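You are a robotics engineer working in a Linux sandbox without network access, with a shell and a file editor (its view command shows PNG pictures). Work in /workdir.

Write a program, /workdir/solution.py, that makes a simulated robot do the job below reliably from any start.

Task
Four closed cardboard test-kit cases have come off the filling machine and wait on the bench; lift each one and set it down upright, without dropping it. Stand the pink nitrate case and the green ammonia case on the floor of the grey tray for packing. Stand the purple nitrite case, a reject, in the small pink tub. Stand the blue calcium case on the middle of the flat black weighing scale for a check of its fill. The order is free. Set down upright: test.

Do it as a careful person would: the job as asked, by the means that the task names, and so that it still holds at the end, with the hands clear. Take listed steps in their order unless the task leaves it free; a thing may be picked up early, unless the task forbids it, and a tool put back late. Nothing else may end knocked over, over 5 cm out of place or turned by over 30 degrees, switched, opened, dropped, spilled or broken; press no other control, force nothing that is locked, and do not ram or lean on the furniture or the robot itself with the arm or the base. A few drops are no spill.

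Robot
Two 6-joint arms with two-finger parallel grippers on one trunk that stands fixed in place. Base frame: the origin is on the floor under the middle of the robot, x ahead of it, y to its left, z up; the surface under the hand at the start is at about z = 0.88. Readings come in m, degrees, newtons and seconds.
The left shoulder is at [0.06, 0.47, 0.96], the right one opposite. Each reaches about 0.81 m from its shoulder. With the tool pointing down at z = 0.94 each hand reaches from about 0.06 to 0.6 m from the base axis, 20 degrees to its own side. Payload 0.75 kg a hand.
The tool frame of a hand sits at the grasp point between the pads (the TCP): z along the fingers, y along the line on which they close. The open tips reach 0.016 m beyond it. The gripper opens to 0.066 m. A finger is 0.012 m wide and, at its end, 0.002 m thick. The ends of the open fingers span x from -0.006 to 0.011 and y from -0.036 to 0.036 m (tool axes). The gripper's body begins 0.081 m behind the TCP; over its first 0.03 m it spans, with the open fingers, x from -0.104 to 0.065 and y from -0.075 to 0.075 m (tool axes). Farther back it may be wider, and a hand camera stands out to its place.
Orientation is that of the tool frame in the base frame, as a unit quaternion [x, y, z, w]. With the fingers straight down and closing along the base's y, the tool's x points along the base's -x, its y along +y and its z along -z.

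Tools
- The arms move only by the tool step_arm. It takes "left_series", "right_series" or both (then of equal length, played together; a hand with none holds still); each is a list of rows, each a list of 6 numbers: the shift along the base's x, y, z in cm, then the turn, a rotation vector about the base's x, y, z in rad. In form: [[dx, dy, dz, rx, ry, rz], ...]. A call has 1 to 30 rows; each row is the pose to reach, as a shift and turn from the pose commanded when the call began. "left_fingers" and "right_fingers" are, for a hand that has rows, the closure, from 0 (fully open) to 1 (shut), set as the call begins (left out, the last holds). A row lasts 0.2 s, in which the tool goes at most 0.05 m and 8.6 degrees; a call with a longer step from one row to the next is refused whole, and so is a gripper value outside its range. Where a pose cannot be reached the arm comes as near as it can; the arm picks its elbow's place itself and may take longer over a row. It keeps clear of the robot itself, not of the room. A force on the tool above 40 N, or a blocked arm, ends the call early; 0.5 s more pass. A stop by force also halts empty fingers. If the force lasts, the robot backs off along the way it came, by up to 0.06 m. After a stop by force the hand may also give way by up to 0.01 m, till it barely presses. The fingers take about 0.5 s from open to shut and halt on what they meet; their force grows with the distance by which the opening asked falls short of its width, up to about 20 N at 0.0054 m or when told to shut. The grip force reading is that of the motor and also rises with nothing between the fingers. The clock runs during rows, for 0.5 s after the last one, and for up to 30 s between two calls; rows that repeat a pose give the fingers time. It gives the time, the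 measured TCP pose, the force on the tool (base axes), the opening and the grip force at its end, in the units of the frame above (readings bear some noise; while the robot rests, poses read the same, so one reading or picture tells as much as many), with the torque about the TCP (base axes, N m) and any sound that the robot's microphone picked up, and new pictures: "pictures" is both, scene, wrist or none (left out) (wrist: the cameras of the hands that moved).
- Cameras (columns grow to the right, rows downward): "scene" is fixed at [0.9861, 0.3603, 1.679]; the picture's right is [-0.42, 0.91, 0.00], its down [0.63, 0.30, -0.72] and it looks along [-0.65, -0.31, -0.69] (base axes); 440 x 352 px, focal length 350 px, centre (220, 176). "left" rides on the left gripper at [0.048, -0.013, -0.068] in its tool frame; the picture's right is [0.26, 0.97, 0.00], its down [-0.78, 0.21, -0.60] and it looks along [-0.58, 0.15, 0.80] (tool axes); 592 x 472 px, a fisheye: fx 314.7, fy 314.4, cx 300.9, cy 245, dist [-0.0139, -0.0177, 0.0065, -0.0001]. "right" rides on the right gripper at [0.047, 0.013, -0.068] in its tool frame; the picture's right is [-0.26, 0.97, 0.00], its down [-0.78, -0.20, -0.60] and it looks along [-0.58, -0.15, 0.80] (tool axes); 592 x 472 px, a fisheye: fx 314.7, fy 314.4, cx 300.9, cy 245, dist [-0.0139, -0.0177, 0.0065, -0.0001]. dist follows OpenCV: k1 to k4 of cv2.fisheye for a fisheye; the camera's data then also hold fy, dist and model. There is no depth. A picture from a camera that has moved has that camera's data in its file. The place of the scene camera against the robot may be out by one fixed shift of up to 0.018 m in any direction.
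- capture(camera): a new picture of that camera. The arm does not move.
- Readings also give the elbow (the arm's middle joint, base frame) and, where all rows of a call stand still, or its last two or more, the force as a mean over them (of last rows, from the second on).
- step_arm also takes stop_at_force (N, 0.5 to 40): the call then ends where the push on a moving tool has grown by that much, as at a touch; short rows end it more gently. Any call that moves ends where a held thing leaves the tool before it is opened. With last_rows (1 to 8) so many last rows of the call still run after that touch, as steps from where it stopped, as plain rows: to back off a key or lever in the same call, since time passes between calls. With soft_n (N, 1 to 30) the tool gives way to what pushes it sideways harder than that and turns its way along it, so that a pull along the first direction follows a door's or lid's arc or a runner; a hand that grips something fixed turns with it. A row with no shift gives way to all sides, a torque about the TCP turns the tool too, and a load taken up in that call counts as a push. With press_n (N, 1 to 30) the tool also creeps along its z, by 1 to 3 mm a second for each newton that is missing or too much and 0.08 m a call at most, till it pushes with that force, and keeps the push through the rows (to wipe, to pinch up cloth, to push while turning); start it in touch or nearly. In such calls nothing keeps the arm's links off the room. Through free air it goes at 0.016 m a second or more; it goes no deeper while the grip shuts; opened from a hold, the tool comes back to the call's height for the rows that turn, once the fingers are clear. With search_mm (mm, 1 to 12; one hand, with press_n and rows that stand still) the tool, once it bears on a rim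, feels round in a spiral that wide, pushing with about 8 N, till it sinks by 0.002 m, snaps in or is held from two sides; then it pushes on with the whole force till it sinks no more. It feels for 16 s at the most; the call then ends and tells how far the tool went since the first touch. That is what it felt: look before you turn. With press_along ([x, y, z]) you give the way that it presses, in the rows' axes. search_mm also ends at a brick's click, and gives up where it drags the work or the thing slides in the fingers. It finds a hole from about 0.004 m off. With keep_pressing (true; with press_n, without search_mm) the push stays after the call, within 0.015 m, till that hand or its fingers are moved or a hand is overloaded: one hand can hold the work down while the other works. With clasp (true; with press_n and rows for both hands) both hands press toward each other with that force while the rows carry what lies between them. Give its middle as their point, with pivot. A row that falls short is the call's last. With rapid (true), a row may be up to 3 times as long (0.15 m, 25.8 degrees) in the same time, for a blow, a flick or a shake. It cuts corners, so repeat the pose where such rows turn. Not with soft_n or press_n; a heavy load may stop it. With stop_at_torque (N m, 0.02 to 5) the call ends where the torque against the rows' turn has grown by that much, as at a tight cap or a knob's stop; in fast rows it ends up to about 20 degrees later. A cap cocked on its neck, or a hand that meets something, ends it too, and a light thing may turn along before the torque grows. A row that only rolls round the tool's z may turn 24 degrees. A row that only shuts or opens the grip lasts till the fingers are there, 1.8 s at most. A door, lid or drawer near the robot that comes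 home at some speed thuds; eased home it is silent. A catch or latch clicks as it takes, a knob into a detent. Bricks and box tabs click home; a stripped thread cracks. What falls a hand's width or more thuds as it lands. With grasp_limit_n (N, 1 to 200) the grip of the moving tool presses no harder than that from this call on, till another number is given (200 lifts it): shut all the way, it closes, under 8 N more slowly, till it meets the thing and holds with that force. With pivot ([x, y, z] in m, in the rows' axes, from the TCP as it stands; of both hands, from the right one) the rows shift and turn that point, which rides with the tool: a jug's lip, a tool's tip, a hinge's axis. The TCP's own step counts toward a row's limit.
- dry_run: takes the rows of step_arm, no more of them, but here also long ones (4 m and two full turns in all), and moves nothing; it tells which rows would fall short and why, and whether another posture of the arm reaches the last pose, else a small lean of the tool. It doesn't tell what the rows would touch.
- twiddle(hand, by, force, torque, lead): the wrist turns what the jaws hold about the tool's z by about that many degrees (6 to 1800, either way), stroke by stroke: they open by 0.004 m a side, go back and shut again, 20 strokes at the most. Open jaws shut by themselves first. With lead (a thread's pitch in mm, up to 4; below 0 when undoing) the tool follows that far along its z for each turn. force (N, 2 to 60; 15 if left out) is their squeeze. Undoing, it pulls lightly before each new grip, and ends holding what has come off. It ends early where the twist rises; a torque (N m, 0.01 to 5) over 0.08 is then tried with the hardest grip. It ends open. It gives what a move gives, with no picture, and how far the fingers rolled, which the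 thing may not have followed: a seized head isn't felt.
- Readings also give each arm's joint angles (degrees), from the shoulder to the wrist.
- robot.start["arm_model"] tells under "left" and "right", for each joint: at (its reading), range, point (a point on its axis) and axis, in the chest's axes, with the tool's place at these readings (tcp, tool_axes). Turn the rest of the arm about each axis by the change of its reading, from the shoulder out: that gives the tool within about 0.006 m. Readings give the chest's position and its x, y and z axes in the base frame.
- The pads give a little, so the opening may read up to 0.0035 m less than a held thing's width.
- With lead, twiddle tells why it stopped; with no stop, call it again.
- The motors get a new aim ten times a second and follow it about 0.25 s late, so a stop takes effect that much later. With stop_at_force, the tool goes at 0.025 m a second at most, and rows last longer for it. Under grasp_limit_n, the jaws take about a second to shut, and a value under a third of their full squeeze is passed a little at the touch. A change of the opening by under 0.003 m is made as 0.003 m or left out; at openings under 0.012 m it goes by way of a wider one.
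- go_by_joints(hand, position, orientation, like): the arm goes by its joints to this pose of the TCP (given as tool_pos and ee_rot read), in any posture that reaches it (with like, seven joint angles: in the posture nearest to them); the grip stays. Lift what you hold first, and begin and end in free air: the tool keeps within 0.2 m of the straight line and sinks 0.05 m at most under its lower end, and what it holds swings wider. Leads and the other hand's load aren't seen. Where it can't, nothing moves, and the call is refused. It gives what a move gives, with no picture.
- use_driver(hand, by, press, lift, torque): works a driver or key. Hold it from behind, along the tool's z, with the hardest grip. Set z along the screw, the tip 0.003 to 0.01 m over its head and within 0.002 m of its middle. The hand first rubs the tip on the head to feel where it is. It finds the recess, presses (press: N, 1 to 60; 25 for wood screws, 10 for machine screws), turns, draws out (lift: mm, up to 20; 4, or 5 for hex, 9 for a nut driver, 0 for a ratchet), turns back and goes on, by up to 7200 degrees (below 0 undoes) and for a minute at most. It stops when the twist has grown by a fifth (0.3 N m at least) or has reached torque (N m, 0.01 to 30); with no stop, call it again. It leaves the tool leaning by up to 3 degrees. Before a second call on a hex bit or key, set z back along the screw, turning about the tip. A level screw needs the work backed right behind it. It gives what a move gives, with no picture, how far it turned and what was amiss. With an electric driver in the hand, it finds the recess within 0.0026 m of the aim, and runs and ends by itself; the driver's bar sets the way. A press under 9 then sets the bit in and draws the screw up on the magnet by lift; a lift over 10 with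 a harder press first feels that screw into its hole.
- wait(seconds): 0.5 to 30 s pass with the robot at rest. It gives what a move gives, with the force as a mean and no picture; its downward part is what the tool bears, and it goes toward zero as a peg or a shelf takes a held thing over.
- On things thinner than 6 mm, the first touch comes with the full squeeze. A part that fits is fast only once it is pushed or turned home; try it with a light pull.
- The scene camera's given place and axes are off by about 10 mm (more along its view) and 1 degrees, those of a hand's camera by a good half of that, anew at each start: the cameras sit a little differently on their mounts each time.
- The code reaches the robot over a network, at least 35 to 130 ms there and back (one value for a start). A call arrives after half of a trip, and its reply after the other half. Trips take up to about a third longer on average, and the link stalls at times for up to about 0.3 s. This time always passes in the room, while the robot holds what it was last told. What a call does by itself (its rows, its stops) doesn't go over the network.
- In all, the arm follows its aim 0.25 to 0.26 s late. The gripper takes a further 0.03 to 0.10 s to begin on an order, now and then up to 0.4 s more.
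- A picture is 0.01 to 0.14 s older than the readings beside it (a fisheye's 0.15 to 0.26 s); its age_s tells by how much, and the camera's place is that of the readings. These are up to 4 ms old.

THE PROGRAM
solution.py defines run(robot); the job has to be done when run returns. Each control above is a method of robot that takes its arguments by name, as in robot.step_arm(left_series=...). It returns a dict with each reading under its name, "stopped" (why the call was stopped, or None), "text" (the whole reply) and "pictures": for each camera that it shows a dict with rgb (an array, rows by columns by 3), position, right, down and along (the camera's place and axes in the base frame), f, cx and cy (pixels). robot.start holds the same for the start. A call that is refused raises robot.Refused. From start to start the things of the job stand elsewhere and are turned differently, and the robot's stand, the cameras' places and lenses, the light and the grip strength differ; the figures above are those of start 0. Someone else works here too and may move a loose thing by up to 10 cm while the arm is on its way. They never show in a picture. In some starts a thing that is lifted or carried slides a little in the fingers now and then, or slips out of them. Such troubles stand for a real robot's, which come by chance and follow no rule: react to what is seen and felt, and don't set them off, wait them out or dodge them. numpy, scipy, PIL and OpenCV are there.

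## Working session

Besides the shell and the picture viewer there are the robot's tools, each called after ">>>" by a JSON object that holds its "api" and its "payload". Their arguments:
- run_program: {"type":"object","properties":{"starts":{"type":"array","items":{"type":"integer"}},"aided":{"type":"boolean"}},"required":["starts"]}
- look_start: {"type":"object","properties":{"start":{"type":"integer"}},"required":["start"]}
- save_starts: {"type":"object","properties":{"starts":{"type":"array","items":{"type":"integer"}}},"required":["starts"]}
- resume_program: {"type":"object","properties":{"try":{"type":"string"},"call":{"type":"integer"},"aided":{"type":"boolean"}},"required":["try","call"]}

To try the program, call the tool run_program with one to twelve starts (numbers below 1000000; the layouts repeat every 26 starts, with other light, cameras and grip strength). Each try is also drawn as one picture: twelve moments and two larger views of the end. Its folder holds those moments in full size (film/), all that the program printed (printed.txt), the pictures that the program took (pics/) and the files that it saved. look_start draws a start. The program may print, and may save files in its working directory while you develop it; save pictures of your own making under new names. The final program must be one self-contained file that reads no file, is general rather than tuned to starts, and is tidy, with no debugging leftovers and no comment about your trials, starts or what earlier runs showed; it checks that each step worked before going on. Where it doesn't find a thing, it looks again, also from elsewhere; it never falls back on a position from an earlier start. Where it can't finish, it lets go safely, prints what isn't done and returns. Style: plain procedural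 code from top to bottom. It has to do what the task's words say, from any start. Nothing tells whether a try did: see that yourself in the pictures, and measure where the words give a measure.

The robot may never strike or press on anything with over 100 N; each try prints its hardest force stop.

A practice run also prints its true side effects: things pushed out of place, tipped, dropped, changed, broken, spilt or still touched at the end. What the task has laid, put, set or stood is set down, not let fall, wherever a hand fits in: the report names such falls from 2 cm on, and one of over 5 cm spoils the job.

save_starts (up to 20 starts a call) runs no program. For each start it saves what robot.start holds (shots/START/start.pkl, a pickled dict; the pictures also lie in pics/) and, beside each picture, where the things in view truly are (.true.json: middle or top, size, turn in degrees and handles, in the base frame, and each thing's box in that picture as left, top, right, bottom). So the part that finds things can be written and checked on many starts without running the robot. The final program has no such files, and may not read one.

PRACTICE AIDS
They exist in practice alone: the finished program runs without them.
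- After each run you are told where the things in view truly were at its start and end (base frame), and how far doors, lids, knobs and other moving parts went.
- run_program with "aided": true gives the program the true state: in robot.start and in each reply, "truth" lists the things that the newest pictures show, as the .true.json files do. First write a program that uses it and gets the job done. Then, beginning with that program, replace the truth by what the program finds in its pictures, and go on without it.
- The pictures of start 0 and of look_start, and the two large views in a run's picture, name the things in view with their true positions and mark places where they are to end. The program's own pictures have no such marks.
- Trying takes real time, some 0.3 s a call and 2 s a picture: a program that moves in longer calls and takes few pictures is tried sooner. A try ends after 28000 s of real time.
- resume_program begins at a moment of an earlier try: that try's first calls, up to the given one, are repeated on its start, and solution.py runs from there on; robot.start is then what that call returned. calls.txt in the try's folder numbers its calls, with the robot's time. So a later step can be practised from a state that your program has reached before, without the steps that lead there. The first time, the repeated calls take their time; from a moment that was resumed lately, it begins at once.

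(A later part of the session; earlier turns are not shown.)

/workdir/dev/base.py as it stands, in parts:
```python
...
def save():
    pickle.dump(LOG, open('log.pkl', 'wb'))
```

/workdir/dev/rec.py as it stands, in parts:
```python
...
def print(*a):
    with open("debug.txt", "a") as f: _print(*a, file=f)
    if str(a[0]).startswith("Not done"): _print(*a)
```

>>> {"api": "run_program", "payload": {"starts": [298,299,300,301,302,303,304]}}

```text
start 298: the program ran to its end; ended at 260 s after 127 calls; force stops 0; side effects: none; picture: runs/029_start298/film.png
truly, at the start (base frame, m): nitrate test kit middle [0.3, -0.239, 0.94], turned -97.0 degrees; grey tray top [0.4, 0.0, 0.883], turned 90.0 degrees; ammonia test kit middle [0.292, 0.238, 0.94], turned 49.0 degrees; nitrite test kit middle [0.326, 0.464, 0.94], turned 60.0 degrees; pink tub top [0.466, 0.315, 0.883], turned -2.0 degrees; calcium test kit middle [0.511, -0.367, 0.94], turned 109.0 degrees; bench scale pan top [0.622, 0.0, 0.898], turned 90.0 degrees; pink tub middle [0.466, 0.315, 0.92], turned -2.0 degrees; grey tray middle [0.4, 0.0, 0.93], turned 90.0 degrees; drill driver direction switch middle [0.622, 0.288, 1.044], slid to -0.005 (shut -0.005, open 0.005); drill driver middle [0.628, 0.294, 1.02], turned -15.0 degrees; drill driver trigger middle [0.634, 0.314, 1.033], slid to -0.0 (shut 0.0, open 0.008); drill driver chuck middle [0.652, 0.382, 1.08], turned to 0.0 degrees (shut 0.0, open 360.0); drill battery middle [0.633, 0.312, 0.905], turned -15.0 degrees; assembly bench second drawer middle [0.445, 0.245, 0.768], slid to 0.0 (shut 0.0, open 0.34); pencil middle [0.53, -0.17, 0.884], turned 95.0 degrees
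truly, at the end (base frame, m): nitrate test kit middle [0.403, -0.056, 0.944], turned -179.0 degrees; ammonia test kit middle [0.402, 0.058, 0.944], turned 179.0 degrees; nitrite test kit middle [0.472, 0.315, 0.944], turned -2.0 degrees; calcium test kit middle [0.621, 0.0, 0.958], turned -129.0 degrees; bench scale pan top [0.622, 0.0, 0.898], turned 90.0 degrees; pink tub middle [0.468, 0.314, 0.92], turned -2.0 degrees; drill driver direction switch middle [0.622, 0.288, 1.044], slid to -0.005 (shut -0.005, open 0.005); drill driver chuck middle [0.652, 0.382, 1.08], turned to 0.0 degrees (shut 0.0, open 360.0); drill driver middle [0.628, 0.294, 1.02], turned -15.0 degrees; drill driver trigger middle [0.634, 0.314, 1.033], slid to -0.0 (shut 0.0, open 0.008)
truly, parts that move: drill driver direction switch slides from -5 (shut) to 5 (open) mm: -5 at the start, -5 to -5 on the way, -5 at the end; drill driver trigger slides from 0 (shut) to 8 (open) mm: -0 at the start, -0 to -0 on the way, -0 at the end; drill driver chuck turns from 0 (shut) to 360 (open) degrees: 0 at the start, 0 to 0 on the way, 0 at the end; assembly bench second drawer slides from 0 (shut) to 340 (open) mm: 0 at the start, 0 to 0 on the way, 0 at the end; assembly bench third drawer slides from 0 (shut) to 340 (open) mm: 0 at the start, 0 to 0 on the way, 0 at the end; hot glue gun trigger slides from 0 (shut) to 12 (open) mm: -0 at the start, -0 to -0 on the way, -0 at the end; hot glue gun power switch turns from -7 (shut) to 7 (open) degrees: -7 at the start, -7 to -7 on the way, -7 at the end; moisture meter power switch turns from -7 (shut) to 7 (open) degrees: -7 at the start, -7 to -7 on the way, -7 at the end

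start 299: the program ran to its end; ended at 259 s after 132 calls; force stops 0; side effects: none; picture: runs/029_start299/film.png
truly, at the start (base frame, m): nitrate test kit middle [0.371, -0.33, 0.94], turned 48.0 degrees; grey tray top [0.4, 0.0, 0.883], turned 90.0 degrees; ammonia test kit middle [0.269, 0.294, 0.94], turned 91.0 degrees; nitrite test kit middle [0.301, 0.411, 0.94], turned -146.0 degrees; pink tub top [0.467, 0.268, 0.883], turned -6.0 degrees; calcium test kit middle [0.437, -0.217, 0.94], turned -125.0 degrees; bench scale pan top [0.622, 0.0, 0.898], turned 90.0 degrees; grey tray middle [0.4, 0.0, 0.93], turned 90.0 degrees; pink tub middle [0.467, 0.268, 0.92], turned -6.0 degrees; pencil middle [0.53, -0.17, 0.884], turned 95.0 degrees; drill driver direction switch middle [0.622, 0.288, 1.044], slid to -0.005 (shut -0.005, open 0.005); drill driver middle [0.628, 0.294, 1.02], turned -15.0 degrees; drill driver trigger middle [0.634, 0.314, 1.033], slid to -0.0 (shut 0.0, open 0.008); assembly bench second drawer middle [0.445, 0.245, 0.768], slid to 0.0 (shut 0.0, open 0.34); assembly bench third drawer middle [0.445, -0.245, 0.768], slid to 0.0 (shut 0.0, open 0.34); drill driver chuck middle [0.652, 0.382, 1.08], turned to 0.0 degrees (shut 0.0, open 360.0)
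truly, at the end (base frame, m): nitrate test kit middle [0.401, -0.056, 0.944], turned 1.0 degrees; ammonia test kit middle [0.403, 0.058, 0.944], turned -10.0 degrees; nitrite test kit middle [0.47, 0.268, 0.944], turned 175.0 degrees; calcium test kit middle [0.624, 0.001, 0.958], turned -122.0 degrees; pink tub middle [0.469, 0.267, 0.92], turned -6.0 degrees; drill driver direction switch middle [0.622, 0.288, 1.044], slid to -0.005 (shut -0.005, open 0.005); drill driver middle [0.628, 0.294, 1.02], turned -15.0 degrees; drill driver chuck middle [0.652, 0.382, 1.08], turned to 0.0 degrees (shut 0.0, open 360.0); drill driver trigger middle [0.634, 0.314, 1.033], slid to -0.0 (shut 0.0, open 0.008)
truly, parts that move: drill driver direction switch slides from -5 (shut) to 5 (open) mm: -5 at the start, -5 to -5 on the way, -5 at the end; drill driver trigger slides from 0 (shut) to 8 (open) mm: -0 at the start, -0 to -0 on the way, -0 at the end; assembly bench second drawer slides from 0 (shut) to 340 (open) mm: 0 at the start, 0 to 0 on the way, 0 at the end; assembly bench third drawer slides from 0 (shut) to 340 (open) mm: 0 at the start, 0 to 0 on the way, 0 at the end; drill driver chuck turns from 0 (shut) to 360 (open) degrees: 0 at the start, 0 to 0 on the way, 0 at the end; spare ball valve handle turns from 0 (shut) to 90 (open) degrees: 0 at the start, 0 to 0 on the way, 0 at the end; assembly bench fourth drawer slides from 0 (shut) to 340 (open) mm: 0 at the start, 0 to 0 on the way, 0 at the end; bench scale tare button slides from 0 (shut) to 2 (open) mm: -0 at the start, -0 to -0 on the way, -0 at the end

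start 300: the program ran to its end; ended at 248 s after 135 calls; force stops 1, the hardest at 40 N; side effects: none; picture: runs/029_start300/film.png
truly, at the start (base frame, m): nitrate test kit middle [0.419, -0.32, 0.94], turned -84.0 degrees; grey tray top [0.357, -0.018, 0.883], turned 179.0 degrees; ammonia test kit middle [0.298, 0.231, 0.94], turned -18.0 degrees; nitrite test kit middle [0.391, 0.379, 0.94], turned 17.0 degrees; pink tub top [0.463, 0.213, 0.883], turned -172.0 degrees; calcium test kit middle [0.445, -0.225, 0.94], turned 161.0 degrees; bench scale pan top [0.622, 0.0, 0.898], turned 90.0 degrees; grey tray middle [0.357, -0.018, 0.93], turned 179.0 degrees; pink tub middle [0.463, 0.213, 0.92], turned -172.0 degrees; drill driver direction switch middle [0.622, 0.288, 1.044], slid to -0.005 (shut -0.005, open 0.005); pencil middle [0.53, -0.17, 0.884], turned 95.0 degrees; drill driver middle [0.628, 0.294, 1.02], turned -15.0 degrees; drill driver trigger middle [0.634, 0.314, 1.033], slid to -0.0 (shut 0.0, open 0.008); assembly bench second drawer middle [0.445, 0.245, 0.768], slid to 0.0 (shut 0.0, open 0.34); drill battery middle [0.633, 0.312, 0.905], turned -15.0 degrees; drill driver chuck middle [0.652, 0.382, 1.08], turned to 0.0 degrees (shut 0.0, open 360.0)
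truly, at the end (base frame, m): nitrate test kit middle [0.298, -0.017, 0.944], turned -91.0 degrees; grey tray top [0.357, -0.017, 0.883], turned 179.0 degrees; ammonia test kit middle [0.421, -0.026, 0.944], turned -71.0 degrees; nitrite test kit middle [0.466, 0.21, 0.944], turned 7.0 degrees; calcium test kit middle [0.618, 0.001, 0.958], turned -120.0 degrees; bench scale pan top [0.622, 0.0, 0.898], turned 90.0 degrees; pink tub middle [0.465, 0.212, 0.92], turned -172.0 degrees; drill driver direction switch middle [0.622, 0.288, 1.044], slid to -0.005 (shut -0.005, open 0.005); drill driver chuck middle [0.652, 0.382, 1.08], turned to 0.0 degrees (shut 0.0, open 360.0); drill driver middle [0.628, 0.294, 1.02], turned -15.0 degrees; drill driver trigger middle [0.634, 0.314, 1.033], slid to -0.0 (shut 0.0, open 0.008)
truly, parts that move: drill driver direction switch slides from -5 (shut) to 5 (open) mm: -5 at the start, -5 to -5 on the way, -5 at the end; drill driver trigger slides from 0 (shut) to 8 (open) mm: -0 at the start, -0 to -0 on the way, -0 at the end; assembly bench second drawer slides from 0 (shut) to 340 (open) mm: 0 at the start, 0 to 0 on the way, 0 at the end; drill driver chuck turns from 0 (shut) to 360 (open) degrees: 0 at the start, 0 to 0 on the way, 0 at the end; assembly bench third drawer slides from 0 (shut) to 340 (open) mm: 0 at the start, 0 to 0 on the way, 0 at the end; bench scale tare button slides from 0 (shut) to 2 (open) mm: -0 at the start, -0 to -0 on the way, -0 at the end; moisture meter power switch turns from -7 (shut) to 7 (open) degrees: -7 at the start, -7 to -7 on the way, -7 at the end; butt hinge leaf turns from 0 (shut) to 175 (open) degrees: -0 at the start, -0 to -0 on the way, -0 at the end

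start 301: the program ran to its end; ended at 262 s after 136 calls; force stops 0; side effects: none; picture: runs/029_start301/film.png
truly, at the start (base frame, m): nitrate test kit middle [0.282, -0.361, 0.94], turned 93.0 degrees; grey tray top [0.368, -0.115, 0.883], turned 88.0 degrees; ammonia test kit middle [0.329, 0.126, 0.94], turned 111.0 degrees; nitrite test kit middle [0.377, 0.357, 0.94], turned -137.0 degrees; pink tub top [0.464, 0.164, 0.883], turned 88.0 degrees; calcium test kit middle [0.392, -0.376, 0.94], turned -74.0 degrees; bench scale pan top [0.622, -0.1, 0.898], turned 90.0 degrees; grey tray middle [0.368, -0.115, 0.93], turned 88.0 degrees; pink tub middle [0.464, 0.164, 0.92], turned 88.0 degrees; pencil middle [0.53, -0.27, 0.884], turned 95.0 degrees; drill driver direction switch middle [0.622, 0.188, 1.044], slid to -0.005 (shut -0.005, open 0.005); assembly bench second drawer middle [0.445, 0.145, 0.768], slid to 0.0 (shut 0.0, open 0.34); drill driver middle [0.628, 0.194, 1.02], turned -15.0 degrees; drill driver trigger middle [0.634, 0.214, 1.033], slid to -0.0 (shut 0.0, open 0.008); assembly bench third drawer middle [0.445, -0.345, 0.768], slid to 0.0 (shut 0.0, open 0.34); bench scale middle [0.64, -0.1, 0.889], turned 90.0 degrees
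truly, at the end (base frame, m): nitrate test kit middle [0.367, -0.172, 0.944], turned -1.0 degrees; ammonia test kit middle [0.37, -0.06, 0.944], turned 137.0 degrees; nitrite test kit middle [0.464, 0.161, 0.944], turned 88.0 degrees; pink tub top [0.465, 0.163, 0.883], turned 88.0 degrees; calcium test kit middle [0.619, -0.099, 0.958], turned -139.0 degrees; bench scale pan top [0.622, -0.1, 0.898], turned 90.0 degrees; grey tray middle [0.369, -0.115, 0.93], turned 88.0 degrees; pink tub middle [0.465, 0.163, 0.92], turned 88.0 degrees; drill driver chuck middle [0.652, 0.282, 1.08], turned to 0.0 degrees (shut 0.0, open 360.0); pencil middle [0.53, -0.27, 0.884], turned 95.0 degrees; drill driver direction switch middle [0.622, 0.188, 1.044], slid to -0.005 (shut -0.005, open 0.005)
truly, parts that move: drill driver direction switch slides from -5 (shut) to 5 (open) mm: -5 at the start, -5 to -5 on the way, -5 at the end; assembly bench second drawer slides from 0 (shut) to 340 (open) mm: 0 at the start, 0 to 0 on the way, 0 at the end; drill driver trigger slides from 0 (shut) to 8 (open) mm: -0 at the start, -0 to -0 on the way, -0 at the end; assembly bench third drawer slides from 0 (shut) to 340 (open) mm: 0 at the start, 0 to 0 on the way, 0 at the end; drill driver chuck turns from 0 (shut) to 360 (open) degrees: 0 at the start, 0 to 0 on the way, 0 at the end; drill driver battery release button slides from 0 (shut) to 4 (open) mm: -0 at the start, -0 to -0 on the way, -0 at the end; spare ball valve handle turns from 0 (shut) to 90 (open) degrees: 0 at the start, 0 to 0 on the way, 0 at the end; assembly bench fourth drawer slides from 0 (shut) to 340 (open) mm: 0 at the start, 0 to 0 on the way, 0 at the end

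start 302: the program ran to its end; ended at 243 s after 130 calls; force stops 0; side effects: none; picture: runs/029_start302/film.png
truly, at the start (base frame, m): nitrate test kit middle [0.336, -0.334, 0.94], turned 86.0 degrees; grey tray top [0.4, 0.0, 0.883], turned 90.0 degrees; ammonia test kit middle [0.292, 0.267, 0.94], turned 103.0 degrees; nitrite test kit middle [0.309, 0.396, 0.94], turned 164.0 degrees; pink tub top [0.452, 0.235, 0.883], turned -178.0 degrees; calcium test kit middle [0.461, -0.339, 0.94], turned -97.0 degrees; bench scale pan top [0.622, 0.0, 0.898], turned 90.0 degrees; pink tub middle [0.452, 0.235, 0.92], turned -178.0 degrees; grey tray middle [0.4, 0.0, 0.93], turned 90.0 degrees; drill driver direction switch middle [0.622, 0.288, 1.044], slid to -0.005 (shut -0.005, open 0.005); drill driver middle [0.628, 0.294, 1.02], turned -15.0 degrees; assembly bench second drawer middle [0.445, 0.245, 0.768], slid to 0.0 (shut 0.0, open 0.34); drill driver trigger middle [0.634, 0.314, 1.033], slid to -0.0 (shut 0.0, open 0.008); pencil middle [0.53, -0.17, 0.884], turned 95.0 degrees; drill battery middle [0.633, 0.312, 0.905], turned -15.0 degrees; drill driver chuck middle [0.652, 0.382, 1.08], turned to 0.0 degrees (shut 0.0, open 360.0)
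truly, at the end (base frame, m): nitrate test kit middle [0.401, -0.057, 0.944], turned 0.0 degrees; grey tray top [0.4, 0.0, 0.883], turned 90.0 degrees; ammonia test kit middle [0.402, 0.059, 0.944], turned 170.0 degrees; nitrite test kit middle [0.454, 0.235, 0.944], turned -177.0 degrees; pink tub top [0.453, 0.235, 0.883], turned -179.0 degrees; calcium test kit middle [0.621, 0.002, 0.958], turned -130.0 degrees; pink tub middle [0.453, 0.235, 0.92], turned -179.0 degrees; drill driver direction switch middle [0.622, 0.288, 1.044], slid to -0.005 (shut -0.005, open 0.005); drill driver middle [0.628, 0.294, 1.02], turned -15.0 degrees; drill driver chuck middle [0.652, 0.382, 1.08], turned to 0.0 degrees (shut 0.0, open 360.0); drill driver trigger middle [0.634, 0.314, 1.033], slid to -0.0 (shut 0.0, open 0.008)
truly, parts that move: drill driver direction switch slides from -5 (shut) to 5 (open) mm: -5 at the start, -5 to -5 on the way, -5 at the end; assembly bench second drawer slides from 0 (shut) to 340 (open) mm: 0 at the start, 0 to 0 on the way, 0 at the end; drill driver trigger slides from 0 (shut) to 8 (open) mm: -0 at the start, -0 to -0 on the way, -0 at the end; drill driver chuck turns from 0 (shut) to 360 (open) degrees: 0 at the start, 0 to 0 on the way, 0 at the end; assembly bench third drawer slides from 0 (shut) to 340 (open) mm: 0 at the start, 0 to 0 on the way, 0 at the end; assembly bench fourth drawer slides from 0 (shut) to 340 (open) mm: 0 at the start, 0 to 0 on the way, 0 at the end; hot glue gun trigger slides from 0 (shut) to 12 (open) mm: -0 at the start, -0 to -0 on the way, -0 at the end; hot glue gun power switch turns from -7 (shut) to 7 (open) degrees: -7 at the start, -7 to -7 on the way, -7 at the end

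start 303: the program ran to its end; ended at 309 s after 159 calls; force stops 0; side effects: none; picture: runs/029_start303/film.png
truly, at the start (base frame, m): nitrate test kit middle [0.369, -0.401, 0.94], turned -55.0 degrees; grey tray top [0.444, -0.087, 0.883], turned -86.0 degrees; ammonia test kit middle [0.352, 0.179, 0.94], turned -64.0 degrees; nitrite test kit middle [0.351, 0.421, 0.94], turned 165.0 degrees; pink tub top [0.516, 0.249, 0.883], turned -104.0 degrees; calcium test kit middle [0.509, -0.301, 0.94], turned -19.0 degrees; bench scale pan top [0.672, -0.05, 0.898], turned 90.0 degrees; grey tray middle [0.444, -0.087, 0.93], turned -86.0 degrees; pink tub middle [0.516, 0.249, 0.92], turned -104.0 degrees; drill driver direction switch middle [0.672, 0.238, 1.044], slid to -0.005 (shut -0.005, open 0.005); assembly bench second drawer middle [0.495, 0.195, 0.768], slid to 0.0 (shut 0.0, open 0.34); drill driver middle [0.678, 0.244, 1.02], turned -15.0 degrees; drill driver trigger middle [0.684, 0.264, 1.033], slid to -0.0 (shut 0.0, open 0.008); pencil middle [0.58, -0.22, 0.884], turned 95.0 degrees; drill driver chuck middle [0.702, 0.332, 1.08], turned to 0.0 degrees (shut 0.0, open 360.0); drill battery middle [0.683, 0.262, 0.905], turned -15.0 degrees
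truly, at the end (base frame, m): nitrate test kit middle [0.45, -0.143, 0.944], turned 5.0 degrees; grey tray top [0.444, -0.087, 0.883], turned -86.0 degrees; ammonia test kit middle [0.44, -0.029, 0.944], turned -46.0 degrees; nitrite test kit middle [0.519, 0.246, 0.944], turned 77.0 degrees; pink tub top [0.516, 0.249, 0.883], turned -104.0 degrees; calcium test kit middle [0.674, -0.05, 0.958], turned 47.0 degrees; pink tub middle [0.516, 0.249, 0.92], turned -104.0 degrees
truly, parts that move: drill driver direction switch slides from -5 (shut) to 5 (open) mm: -5 at the start, -5 to -5 on the way, -5 at the end; assembly bench second drawer slides from 0 (shut) to 340 (open) mm: 0 at the start, 0 to 0 on the way, 0 at the end; drill driver trigger slides from 0 (shut) to 8 (open) mm: -0 at the start, -0 to -0 on the way, -0 at the end; drill driver chuck turns from 0 (shut) to 360 (open) degrees: 0 at the start, 0 to 0 on the way, 0 at the end; assembly bench third drawer slides from 0 (shut) to 340 (open) mm: 0 at the start, 0 to 0 on the way, 0 at the end; assembly bench fourth drawer slides from 0 (shut) to 340 (open) mm: 0 at the start, 0 to 0 on the way, 0 at the end; spare ball valve handle turns from 0 (shut) to 90 (open) degrees: 0 at the start, 0 to 0 on the way, 0 at the end; bench scale tare button slides from 0 (shut) to 2 (open) mm: -0 at the start, -0 to -0 on the way, -0 at the end

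start 304: the program ran to its end; ended at 316 s after 169 calls; force stops 0; side effects: none; picture: runs/029_start304/film.png
truly, at the start (base frame, m): nitrate test kit middle [0.318, -0.296, 0.94], turned -131.0 degrees; grey tray top [0.359, -0.004, 0.883], turned -89.0 degrees; ammonia test kit middle [0.298, 0.206, 0.94], turned 133.0 degrees; nitrite test kit middle [0.319, 0.406, 0.94], turned 98.0 degrees; pink tub top [0.463, 0.276, 0.883], turned -175.0 degrees; calcium test kit middle [0.455, -0.343, 0.94], turned 15.0 degrees; bench scale pan top [0.622, 0.0, 0.898], turned 90.0 degrees; grey tray middle [0.359, -0.004, 0.93], turned -89.0 degrees; pink tub middle [0.463, 0.276, 0.92], turned -175.0 degrees; drill driver direction switch middle [0.622, 0.288, 1.044], slid to -0.005 (shut -0.005, open 0.005); pencil middle [0.53, -0.17, 0.884], turned 95.0 degrees; drill driver middle [0.628, 0.294, 1.02], turned -15.0 degrees; drill driver trigger middle [0.634, 0.314, 1.033], slid to -0.0 (shut 0.0, open 0.008); assembly bench second drawer middle [0.445, 0.245, 0.768], slid to 0.0 (shut 0.0, open 0.34); drill driver chuck middle [0.652, 0.382, 1.08], turned to 0.0 degrees (shut 0.0, open 360.0); assembly bench third drawer middle [0.445, -0.245, 0.768], slid to 0.0 (shut 0.0, open 0.34)
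truly, at the end (base frame, m): nitrate test kit middle [0.361, -0.063, 0.944], turned -179.0 degrees; grey tray top [0.36, -0.004, 0.883], turned -89.0 degrees; ammonia test kit middle [0.36, 0.056, 0.944], turned 180.0 degrees; nitrite test kit middle [0.465, 0.276, 0.944], turned -175.0 degrees; calcium test kit middle [0.618, -0.003, 0.958], turned 41.0 degrees; pink tub middle [0.465, 0.275, 0.92], turned -175.0 degrees; drill driver direction switch middle [0.622, 0.288, 1.044], slid to -0.005 (shut -0.005, open 0.005); drill driver chuck middle [0.652, 0.382, 1.08], turned to 0.0 degrees (shut 0.0, open 360.0); drill driver middle [0.628, 0.294, 1.02], turned -15.0 degrees; drill driver trigger middle [0.634, 0.314, 1.033], slid to -0.0 (shut 0.0, open 0.008)
truly, parts that move: drill driver direction switch slides from -5 (shut) to 5 (open) mm: -5 at the start, -5 to -5 on the way, -5 at the end; drill driver trigger slides from 0 (shut) to 8 (open) mm: -0 at the start, -0 to -0 on the way, -0 at the end; assembly bench second drawer slides from 0 (shut) to 340 (open) mm: 0 at the start, 0 to 0 on the way, 0 at the end; drill driver chuck turns from 0 (shut) to 360 (open) degrees: 0 at the start, 0 to 0 on the way, 0 at the end; assembly bench third drawer slides from 0 (shut) to 340 (open) mm: 0 at the start, 0 to 0 on the way, 0 at the end; drill driver battery release button slides from 0 (shut) to 4 (open) mm: -0 at the start, -0 to -0 on the way, -0 at the end; bench scale tare button slides from 0 (shut) to 2 (open) mm: -0 at the start, -0 to -0 on the way, -0 at the end; spare ball valve handle turns from 0 (shut) to 90 (open) degrees: 0 at the start, 0 to 0 on the way, 0 at the end
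```

>>> {"api": "run_program", "payload": {"starts": [305,306,307,308,309,310,311]}}

```text
start 305: the program ran to its end; ended at 250 s after 132 calls; force stops 1, the hardest at 40 N; side effects: none; picture: runs/030_start305/film.png
truly, at the start (base frame, m): nitrate test kit middle [0.361, -0.266, 0.94], turned -141.0 degrees; grey tray top [0.4, 0.0, 0.883], turned 90.0 degrees; ammonia test kit middle [0.291, 0.283, 0.94], turned -23.0 degrees; nitrite test kit middle [0.289, 0.417, 0.94], turned 16.0 degrees; pink tub top [0.455, 0.263, 0.883], turned -179.0 degrees; calcium test kit middle [0.52, -0.314, 0.94], turned 114.0 degrees; bench scale pan top [0.622, 0.0, 0.898], turned 90.0 degrees; grey tray middle [0.4, 0.0, 0.93], turned 90.0 degrees; pink tub middle [0.455, 0.263, 0.92], turned -179.0 degrees; pencil middle [0.53, -0.17, 0.884], turned 95.0 degrees; drill driver direction switch middle [0.621, 0.288, 1.044], slid to -0.005 (shut -0.005, open 0.005); drill driver middle [0.628, 0.294, 1.02], turned -15.0 degrees; drill driver trigger middle [0.634, 0.315, 1.033], slid to -0.0 (shut 0.0, open 0.008); assembly bench second drawer middle [0.445, 0.245, 0.768], slid to 0.0 (shut 0.0, open 0.34); assembly bench third drawer middle [0.445, -0.245, 0.768], slid to 0.0 (shut 0.0, open 0.34); drill driver chuck middle [0.652, 0.382, 1.08], turned to 0.0 degrees (shut 0.0, open 360.0)
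truly, at the end (base frame, m): nitrate test kit middle [0.4, -0.058, 0.944], turned -179.0 degrees; ammonia test kit middle [0.396, 0.063, 0.944], turned 1.0 degrees; nitrite test kit middle [0.459, 0.262, 0.944], turned 1.0 degrees; pink tub top [0.457, 0.263, 0.883], turned -179.0 degrees; calcium test kit middle [0.622, -0.002, 0.958], turned -131.0 degrees; pink tub middle [0.457, 0.263, 0.92], turned -179.0 degrees; drill driver direction switch middle [0.621, 0.288, 1.044], slid to -0.005 (shut -0.005, open 0.005); drill driver middle [0.628, 0.294, 1.02], turned -15.0 degrees; drill driver chuck middle [0.652, 0.382, 1.08], turned to 0.0 degrees (shut 0.0, open 360.0); drill driver trigger middle [0.634, 0.315, 1.033], slid to -0.0 (shut 0.0, open 0.008)
truly, parts that move: drill driver direction switch slides from -5 (shut) to 5 (open) mm: -5 at the start, -5 to -5 on the way, -5 at the end; drill driver trigger slides from 0 (shut) to 8 (open) mm: -0 at the start, -0 to -0 on the way, -0 at the end; assembly bench second drawer slides from 0 (shut) to 340 (open) mm: 0 at the start, 0 to 0 on the way, 0 at the end; assembly bench third drawer slides from 0 (shut) to 340 (open) mm: 0 at the start, 0 to 0 on the way, 0 at the end; drill driver chuck turns from 0 (shut) to 360 (open) degrees: 0 at the start, 0 to 0 on the way, 0 at the end; spare ball valve handle turns from 0 (shut) to 90 (open) degrees: 0 at the start, 0 to 0 on the way, 0 at the end; butt hinge leaf turns from 0 (shut) to 175 (open) degrees: -0 at the start, -0 to -0 on the way, -0 at the end; bench scale tare button slides from 0 (shut) to 2 (open) mm: -0 at the start, -0 to -0 on the way, -0 at the end

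start 306: the program ran to its end; ended at 253 s after 129 calls; force stops 0; side effects: none; picture: runs/030_start306/film.png
truly, at the start (base frame, m): nitrate test kit middle [0.432, -0.26, 0.94], turned -96.0 degrees; grey tray top [0.4, -0.05, 0.883], turned 90.0 degrees; ammonia test kit middle [0.282, 0.209, 0.94], turned 124.0 degrees; nitrite test kit middle [0.393, 0.399, 0.94], turned 95.0 degrees; pink tub top [0.468, 0.205, 0.883], turned 0.0 degrees; calcium test kit middle [0.423, -0.377, 0.94], turned 5.0 degrees; bench scale pan top [0.622, -0.05, 0.898], turned 90.0 degrees; grey tray middle [0.4, -0.05, 0.93], turned 90.0 degrees; pink tub middle [0.468, 0.205, 0.92], turned 0.0 degrees; pencil middle [0.53, -0.22, 0.884], turned 95.0 degrees; drill driver direction switch middle [0.622, 0.238, 1.044], slid to -0.005 (shut -0.005, open 0.005); assembly bench second drawer middle [0.445, 0.195, 0.768], slid to 0.0 (shut 0.0, open 0.34); drill driver middle [0.628, 0.244, 1.02], turned -15.0 degrees; drill driver trigger middle [0.634, 0.264, 1.033], slid to -0.0 (shut 0.0, open 0.008); assembly bench third drawer middle [0.445, -0.295, 0.768], slid to 0.0 (shut 0.0, open 0.34); bench scale middle [0.64, -0.05, 0.889], turned 90.0 degrees
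truly, at the end (base frame, m): nitrate test kit middle [0.402, -0.108, 0.944], turned -180.0 degrees; ammonia test kit middle [0.401, 0.01, 0.944], turned 150.0 degrees; nitrite test kit middle [0.468, 0.204, 0.944], turned 180.0 degrees; calcium test kit middle [0.614, -0.047, 0.958], turned 50.0 degrees; bench scale pan top [0.622, -0.05, 0.898], turned 90.0 degrees; pink tub middle [0.47, 0.204, 0.92], turned 0.0 degrees; drill driver chuck middle [0.652, 0.332, 1.08], turned to 0.0 degrees (shut 0.0, open 360.0); drill driver direction switch middle [0.622, 0.238, 1.044], slid to -0.005 (shut -0.005, open 0.005); drill driver trigger middle [0.634, 0.264, 1.033], slid to -0.0 (shut 0.0, open 0.008); drill driver middle [0.628, 0.244, 1.02], turned -15.0 degrees
truly, parts that move: drill driver direction switch slides from -5 (shut) to 5 (open) mm: -5 at the start, -5 to -5 on the way, -5 at the end; assembly bench second drawer slides from 0 (shut) to 340 (open) mm: 0 at the start, 0 to 0 on the way, 0 at the end; drill driver trigger slides from 0 (shut) to 8 (open) mm: -0 at the start, -0 to -0 on the way, -0 at the end; assembly bench third drawer slides from 0 (shut) to 340 (open) mm: 0 at the start, 0 to 0 on the way, 0 at the end; drill driver chuck turns from 0 (shut) to 360 (open) degrees: 0 at the start, 0 to 0 on the way, 0 at the end; drill driver battery release button slides from 0 (shut) to 4 (open) mm: -0 at the start, -0 to -0 on the way, -0 at the end; spare ball valve handle turns from 0 (shut) to 90 (open) degrees: 0 at the start, 0 to 0 on the way, 0 at the end; assembly bench fourth drawer slides from 0 (shut) to 340 (open) mm: 0 at the start, 0 to 0 on the way, 0 at the end

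start 307: the program ran to its end; ended at 255 s after 138 calls; force stops 0; side effects: none; picture: runs/030_start307/film.png
truly, at the start (base frame, m): nitrate test kit middle [0.361, -0.262, 0.94], turned 99.0 degrees; grey tray top [0.381, 0.033, 0.883], turned 85.0 degrees; ammonia test kit middle [0.287, 0.293, 0.94], turned -28.0 degrees; nitrite test kit middle [0.286, 0.382, 0.94], turned 170.0 degrees; pink tub top [0.425, 0.337, 0.883], turned -95.0 degrees; calcium test kit middle [0.494, -0.305, 0.94], turned 164.0 degrees; bench scale pan top [0.622, 0.05, 0.898], turned 90.0 degrees; grey tray middle [0.381, 0.033, 0.93], turned 85.0 degrees; pink tub middle [0.425, 0.337, 0.92], turned -95.0 degrees; pencil middle [0.53, -0.12, 0.884], turned 95.0 degrees; drill driver direction switch middle [0.622, 0.338, 1.044], slid to -0.005 (shut -0.005, open 0.005); assembly bench third drawer middle [0.445, -0.195, 0.768], slid to 0.0 (shut 0.0, open 0.34); drill driver middle [0.628, 0.344, 1.02], turned -15.0 degrees; drill driver trigger middle [0.634, 0.364, 1.033], slid to -0.0 (shut 0.0, open 0.008); assembly bench second drawer middle [0.445, 0.295, 0.768], slid to 0.0 (shut 0.0, open 0.34); drill driver chuck middle [0.652, 0.432, 1.08], turned to 0.0 degrees (shut 0.0, open 360.0)
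truly, at the end (base frame, m): nitrate test kit middle [0.376, -0.023, 0.944], turned -165.0 degrees; grey tray top [0.381, 0.033, 0.883], turned 85.0 degrees; ammonia test kit middle [0.388, 0.092, 0.944], turned -7.0 degrees; nitrite test kit middle [0.423, 0.336, 0.944], turned 86.0 degrees; pink tub top [0.426, 0.336, 0.883], turned -95.0 degrees; calcium test kit middle [0.617, 0.049, 0.958], turned -131.0 degrees; bench scale pan top [0.622, 0.05, 0.898], turned 90.0 degrees; pink tub middle [0.426, 0.336, 0.92], turned -95.0 degrees; drill driver direction switch middle [0.622, 0.338, 1.044], slid to -0.005 (shut -0.005, open 0.005); drill driver middle [0.628, 0.344, 1.02], turned -15.0 degrees; drill driver trigger middle [0.634, 0.364, 1.033], slid to -0.0 (shut 0.0, open 0.008); drill driver chuck middle [0.652, 0.432, 1.08], turned to 0.0 degrees (shut 0.0, open 360.0)
truly, parts that move: drill driver direction switch slides from -5 (shut) to 5 (open) mm: -5 at the start, -5 to -5 on the way, -5 at the end; assembly bench third drawer slides from 0 (shut) to 340 (open) mm: 0 at the start, 0 to 0 on the way, 0 at the end; drill driver trigger slides from 0 (shut) to 8 (open) mm: -0 at the start, -0 to -0 on the way, -0 at the end; assembly bench second drawer slides from 0 (shut) to 340 (open) mm: 0 at the start, 0 to 0 on the way, 0 at the end; drill driver chuck turns from 0 (shut) to 360 (open) degrees: 0 at the start, 0 to 0 on the way, 0 at the end; assembly bench fourth drawer slides from 0 (shut) to 340 (open) mm: 0 at the start, 0 to 0 on the way, 0 at the end; bench scale tare button slides from 0 (shut) to 2 (open) mm: -0 at the start, -0 to -0 on the way, -0 at the end; spare ball valve handle turns from 0 (shut) to 90 (open) degrees: 0 at the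 start, 0 to 0 on the way, 0 at the end

start 308: the program ran to its end; ended at 270 s after 129 calls; force stops 0; side effects: none; picture: runs/030_start308/film.png
truly, at the start (base frame, m): nitrate test kit middle [0.408, -0.233, 0.94], turned 6.0 degrees; grey tray top [0.4, 0.0, 0.883], turned 90.0 degrees; ammonia test kit middle [0.3, 0.22, 0.94], turned 90.0 degrees; nitrite test kit middle [0.3, 0.34, 0.94], turned 90.0 degrees; pink tub top [0.441, 0.291, 0.883], turned 63.0 degrees; calcium test kit middle [0.452, -0.313, 0.94], turned 5.0 degrees; bench scale pan top [0.622, 0.0, 0.898], turned 90.0 degrees; grey tray middle [0.4, 0.0, 0.93], turned 90.0 degrees; pink tub middle [0.441, 0.291, 0.92], turned 63.0 degrees; drill driver direction switch middle [0.622, 0.288, 1.044], slid to -0.005 (shut -0.005, open 0.005); pencil middle [0.53, -0.17, 0.884], turned 95.0 degrees; drill driver middle [0.628, 0.294, 1.02], turned -15.0 degrees; drill driver trigger middle [0.634, 0.314, 1.033], slid to -0.0 (shut 0.0, open 0.008); assembly bench second drawer middle [0.445, 0.245, 0.768], slid to 0.0 (shut 0.0, open 0.34); drill driver chuck middle [0.652, 0.382, 1.08], turned to 0.0 degrees (shut 0.0, open 360.0); drill battery middle [0.633, 0.312, 0.905], turned -15.0 degrees
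truly, at the end (base frame, m): nitrate test kit middle [0.398, -0.061, 0.944], turned 1.0 degrees; grey tray top [0.401, 0.0, 0.883], turned 90.0 degrees; ammonia test kit middle [0.403, 0.057, 0.944], turned 180.0 degrees; nitrite test kit middle [0.444, 0.29, 0.944], turned -119.0 degrees; pink tub top [0.441, 0.291, 0.883], turned 62.0 degrees; calcium test kit middle [0.616, -0.002, 0.958], turned 61.0 degrees; pink tub middle [0.441, 0.291, 0.92], turned 62.0 degrees; drill driver direction switch middle [0.622, 0.288, 1.044], slid to -0.005 (shut -0.005, open 0.005); drill driver chuck middle [0.652, 0.382, 1.08], turned to 0.0 degrees (shut 0.0, open 360.0); drill driver middle [0.628, 0.294, 1.02], turned -15.0 degrees; drill driver trigger middle [0.634, 0.314, 1.033], slid to -0.0 (shut 0.0, open 0.008)
truly, parts that move: drill driver direction switch slides from -5 (shut) to 5 (open) mm: -5 at the start, -5 to -5 on the way, -5 at the end; drill driver trigger slides from 0 (shut) to 8 (open) mm: -0 at the start, -0 to -0 on the way, -0 at the end; assembly bench second drawer slides from 0 (shut) to 340 (open) mm: 0 at the start, 0 to 0 on the way, 0 at the end; drill driver chuck turns from 0 (shut) to 360 (open) degrees: 0 at the start, 0 to 0 on the way, 0 at the end; drill driver battery release button slides from 0 (shut) to 4 (open) mm: -0 at the start, -0 to -0 on the way, -0 at the end; assembly bench third drawer slides from 0 (shut) to 340 (open) mm: 0 at the start, 0 to 0 on the way, 0 at the end; bench scale tare button slides from 0 (shut) to 2 (open) mm: -0 at the start, -0 to -0 on the way, -0 at the end; spare ball valve handle turns from 0 (shut) to 90 (open) degrees: 0 at the start, 0 to 0 on the way, 0 at the end

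start 309: the program ran to its end; ended at 256 s after 128 calls; force stops 0; side effects: none; picture: runs/030_start309/film.png
truly, at the start (base frame, m): nitrate test kit middle [0.302, -0.274, 0.94], turned -172.0 degrees; grey tray top [0.4, -0.05, 0.883], turned 90.0 degrees; ammonia test kit middle [0.297, 0.184, 0.94], turned 126.0 degrees; nitrite test kit middle [0.339, 0.37, 0.94], turned -118.0 degrees; pink tub top [0.467, 0.211, 0.883], turned -172.0 degrees; calcium test kit middle [0.413, -0.356, 0.94], turned 95.0 degrees; bench scale pan top [0.622, -0.05, 0.898], turned 90.0 degrees; grey tray middle [0.4, -0.05, 0.93], turned 90.0 degrees; pink tub middle [0.467, 0.211, 0.92], turned -172.0 degrees; pencil middle [0.53, -0.22, 0.884], turned 95.0 degrees; drill driver direction switch middle [0.621, 0.238, 1.044], slid to -0.005 (shut -0.005, open 0.005); drill driver middle [0.628, 0.244, 1.02], turned -15.0 degrees; assembly bench second drawer middle [0.445, 0.195, 0.768], slid to 0.0 (shut 0.0, open 0.34); assembly bench third drawer middle [0.445, -0.295, 0.768], slid to 0.0 (shut 0.0, open 0.34); drill driver trigger middle [0.634, 0.265, 1.033], slid to -0.0 (shut 0.0, open 0.008); bench scale middle [0.64, -0.05, 0.889], turned 90.0 degrees
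truly, at the end (base frame, m): nitrate test kit middle [0.401, -0.109, 0.944], turned -179.0 degrees; ammonia test kit middle [0.399, 0.009, 0.944], turned 160.0 degrees; nitrite test kit middle [0.468, 0.209, 0.944], turned 8.0 degrees; pink tub top [0.467, 0.211, 0.883], turned -172.0 degrees; calcium test kit middle [0.621, -0.049, 0.958], turned 41.0 degrees; bench scale pan top [0.622, -0.05, 0.898], turned 90.0 degrees; pink tub middle [0.467, 0.211, 0.92], turned -172.0 degrees; drill driver chuck middle [0.652, 0.332, 1.08], turned to 0.0 degrees (shut 0.0, open 360.0); drill driver direction switch middle [0.621, 0.238, 1.044], slid to -0.005 (shut -0.005, open 0.005); drill driver trigger middle [0.634, 0.265, 1.033], slid to -0.0 (shut 0.0, open 0.008); drill driver middle [0.628, 0.244, 1.02], turned -15.0 degrees
truly, parts that move: drill driver direction switch slides from -5 (shut) to 5 (open) mm: -5 at the start, -5 to -5 on the way, -5 at the end; assembly bench second drawer slides from 0 (shut) to 340 (open) mm: 0 at the start, 0 to 0 on the way, 0 at the end; assembly bench third drawer slides from 0 (shut) to 340 (open) mm: 0 at the start, 0 to 0 on the way, 0 at the end; drill driver trigger slides from 0 (shut) to 8 (open) mm: -0 at the start, -0 to -0 on the way, -0 at the end; drill driver chuck turns from 0 (shut) to 360 (open) degrees: 0 at the start, 0 to 0 on the way, 0 at the end; drill driver battery release button slides from 0 (shut) to 4 (open) mm: -0 at the start, -0 to -0 on the way, -0 at the end; spare ball valve handle turns from 0 (shut) to 90 (open) degrees: 0 at the start, 0 to 0 on the way, 0 at the end; assembly bench fourth drawer slides from 0 (shut) to 340 (open) mm: 0 at the start, 0 to 0 on the way, 0 at the end

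start 310: the program ran to its end; ended at 236 s after 127 calls; force stops 1, the hardest at 40 N; side effects: none; picture: runs/030_start310/film.png
truly, at the start (base frame, m): nitrate test kit middle [0.368, -0.274, 0.94], turned -177.0 degrees; grey tray top [0.367, -0.074, 0.883], turned -95.0 degrees; ammonia test kit middle [0.299, 0.18, 0.94], turned 150.0 degrees; nitrite test kit middle [0.378, 0.452, 0.94], turned 166.0 degrees; pink tub top [0.464, 0.263, 0.883], turned -2.0 degrees; calcium test kit middle [0.46, -0.303, 0.94], turned 94.0 degrees; bench scale pan top [0.622, 0.0, 0.898], turned 90.0 degrees; grey tray middle [0.367, -0.074, 0.93], turned -95.0 degrees; pink tub middle [0.464, 0.263, 0.92], turned -2.0 degrees; pencil middle [0.53, -0.17, 0.884], turned 95.0 degrees; assembly bench third drawer middle [0.445, -0.245, 0.768], slid to 0.0 (shut 0.0, open 0.34); drill driver direction switch middle [0.622, 0.288, 1.044], slid to -0.005 (shut -0.005, open 0.005); drill driver middle [0.628, 0.294, 1.02], turned -15.0 degrees; assembly bench second drawer middle [0.445, 0.245, 0.768], slid to 0.0 (shut 0.0, open 0.34); drill driver trigger middle [0.634, 0.314, 1.033], slid to -0.0 (shut 0.0, open 0.008); bench scale middle [0.64, 0.0, 0.889], turned 90.0 degrees
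truly, at the end (base frame, m): nitrate test kit middle [0.359, -0.134, 0.944], turned 175.0 degrees; ammonia test kit middle [0.374, -0.019, 0.944], turned 155.0 degrees; nitrite test kit middle [0.465, 0.262, 0.944], turned 178.0 degrees; calcium test kit middle [0.62, -0.002, 0.958], turned 51.0 degrees; bench scale pan top [0.622, 0.0, 0.898], turned 90.0 degrees; pink tub middle [0.466, 0.263, 0.92], turned -2.0 degrees; drill driver direction switch middle [0.622, 0.288, 1.044], slid to -0.005 (shut -0.005, open 0.005); grey tray middle [0.367, -0.074, 0.93], turned -95.0 degrees; drill driver chuck middle [0.652, 0.382, 1.08], turned to 0.0 degrees (shut 0.0, open 360.0); drill driver middle [0.628, 0.294, 1.02], turned -15.0 degrees; drill driver trigger middle [0.634, 0.314, 1.033], slid to -0.0 (shut 0.0, open 0.008)
truly, parts that move: assembly bench third drawer slides from 0 (shut) to 340 (open) mm: 0 at the start, 0 to 0 on the way, 0 at the end; drill driver direction switch slides from -5 (shut) to 5 (open) mm: -5 at the start, -5 to -5 on the way, -5 at the end; assembly bench second drawer slides from 0 (shut) to 340 (open) mm: 0 at the start, 0 to 0 on the way, 0 at the end; drill driver trigger slides from 0 (shut) to 8 (open) mm: -0 at the start, -0 to -0 on the way, -0 at the end; drill driver chuck turns from 0 (shut) to 360 (open) degrees: 0 at the start, 0 to 0 on the way, 0 at the end; drill driver battery release button slides from 0 (shut) to 4 (open) mm: -0 at the start, -0 to -0 on the way, -0 at the end; spare ball valve handle turns from 0 (shut) to 90 (open) degrees: 0 at the start, 0 to 0 on the way, 0 at the end; assembly bench fourth drawer slides from 0 (shut) to 340 (open) mm: 0 at the start, 0 to 0 on the way, 0 at the end

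start 311: the program ran to its end; ended at 303 s after 159 calls; force stops 1, the hardest at 40 N; side effects: none; picture: runs/030_start311/film.png
truly, at the start (base frame, m): nitrate test kit middle [0.327, -0.358, 0.94], turned -150.0 degrees; grey tray top [0.37, -0.009, 0.883], turned 105.0 degrees; ammonia test kit middle [0.309, 0.234, 0.94], turned 89.0 degrees; nitrite test kit middle [0.293, 0.434, 0.94], turned -52.0 degrees; pink tub top [0.458, 0.339, 0.883], turned 3.0 degrees; calcium test kit middle [0.508, -0.355, 0.94], turned -165.0 degrees; bench scale pan top [0.622, 0.0, 0.898], turned 90.0 degrees; grey tray middle [0.37, -0.009, 0.93], turned 105.0 degrees; pink tub middle [0.458, 0.339, 0.92], turned 3.0 degrees; drill driver direction switch middle [0.622, 0.288, 1.044], slid to -0.005 (shut -0.005, open 0.005); pencil middle [0.53, -0.17, 0.884], turned 95.0 degrees; drill driver middle [0.628, 0.294, 1.02], turned -15.0 degrees; drill driver trigger middle [0.634, 0.314, 1.033], slid to -0.0 (shut 0.0, open 0.008); assembly bench second drawer middle [0.445, 0.245, 0.768], slid to 0.0 (shut 0.0, open 0.34); assembly bench third drawer middle [0.445, -0.245, 0.768], slid to 0.0 (shut 0.0, open 0.34); drill battery middle [0.633, 0.312, 0.905], turned -15.0 degrees
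truly, at the end (base frame, m): nitrate test kit middle [0.385, -0.063, 0.944], turned -164.0 degrees; ammonia test kit middle [0.354, 0.048, 0.944], turned -166.0 degrees; nitrite test kit middle [0.463, 0.339, 0.944], turned 3.0 degrees; pink tub top [0.46, 0.338, 0.883], turned 2.0 degrees; calcium test kit middle [0.622, 0.003, 0.958], turned -140.0 degrees; bench scale pan top [0.622, 0.0, 0.898], turned 90.0 degrees; pink tub middle [0.46, 0.338, 0.92], turned 2.0 degrees; drill driver direction switch middle [0.622, 0.288, 1.044], slid to -0.005 (shut -0.005, open 0.005); drill driver middle [0.628, 0.294, 1.02], turned -15.0 degrees; drill driver chuck middle [0.652, 0.382, 1.08], turned to 0.0 degrees (shut 0.0, open 360.0); drill driver trigger middle [0.634, 0.314, 1.033], slid to -0.0 (shut 0.0, open 0.008)
truly, parts that move: drill driver direction switch slides from -5 (shut) to 5 (open) mm: -5 at the start, -5 to -5 on the way, -5 at the end; drill driver trigger slides from 0 (shut) to 8 (open) mm: -0 at the start, -0 to -0 on the way, -0 at the end; assembly bench second drawer slides from 0 (shut) to 340 (open) mm: 0 at the start, 0 to 0 on the way, 0 at the end; assembly bench third drawer slides from 0 (shut) to 340 (open) mm: 0 at the start, 0 to 0 on the way, 0 at the end; drill driver chuck turns from 0 (shut) to 360 (open) degrees: 0 at the start, 0 to 0 on the way, 0 at the end; assembly bench fourth drawer slides from 0 (shut) to 340 (open) mm: 0 at the start, 0 to 0 on the way, 0 at the end; spare ball valve handle turns from 0 (shut) to 90 (open) degrees: 0 at the start, 0 to 0 on the way, 0 at the end; bench scale tare button slides from 0 (shut) to 2 (open) mm: -0 at the start, -0 to -0 on the way, -0 at the end
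```

```bash
cd /workdir; cmp solution.py dev/final_028.py && echo "solution.py = tested final"; ls runs/030_start311; echo "printed:"; cat runs/028_*/printed.txt runs/029_*/printed.txt runs/030_*/printed.txt | sort | uniq -c; head -5 runs/030_start311/calls.txt | cut -c1-260; for r in runs/029_start300 runs/030_start305 runs/030_start310 runs/030_start311; do echo == $r; grep -n -i "stop\|force on" $r/calls.txt | cut -c1-330; done; echo; grep -il "thud\|slip\|left the tool" runs/028_*/calls.txt runs/029_*/calls.txt runs/030_*/calls.txt
python3 - <<'EOF'
import glob
from PIL import Image, ImageDraw
runs=sorted(glob.glob('runs/028_*')+glob.glob('runs/029_*')+glob.glob('runs/030_*'))
print(len(runs))
W,H=250,200
sheet=Image.new('RGB',(W*7,H*4))
for i,r in enumerate(runs):
    im=Image.open(r+'/film.png').convert('RGB').crop((995,400,1245,600))
    ImageDraw.Draw(im).text((4,4),r[-3:],fill=(255,255,0))
    sheet.paste(im,(W*(i%7),H*(i//7)))
sheet.save('tmp/ends_286_311.png')
EOF
```

```text
solution.py = tested final
calls.txt
film
film.png
pics
printed.txt
solution.py
printed:
1 3.6 s step_arm
2 4.4 s step_arm
3 7.5 s step_arm
4 8.2 s step_arm
5 11.0 s step_arm
== runs/029_start300
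== runs/030_start305
== runs/030_start310
== runs/030_start311

26
```

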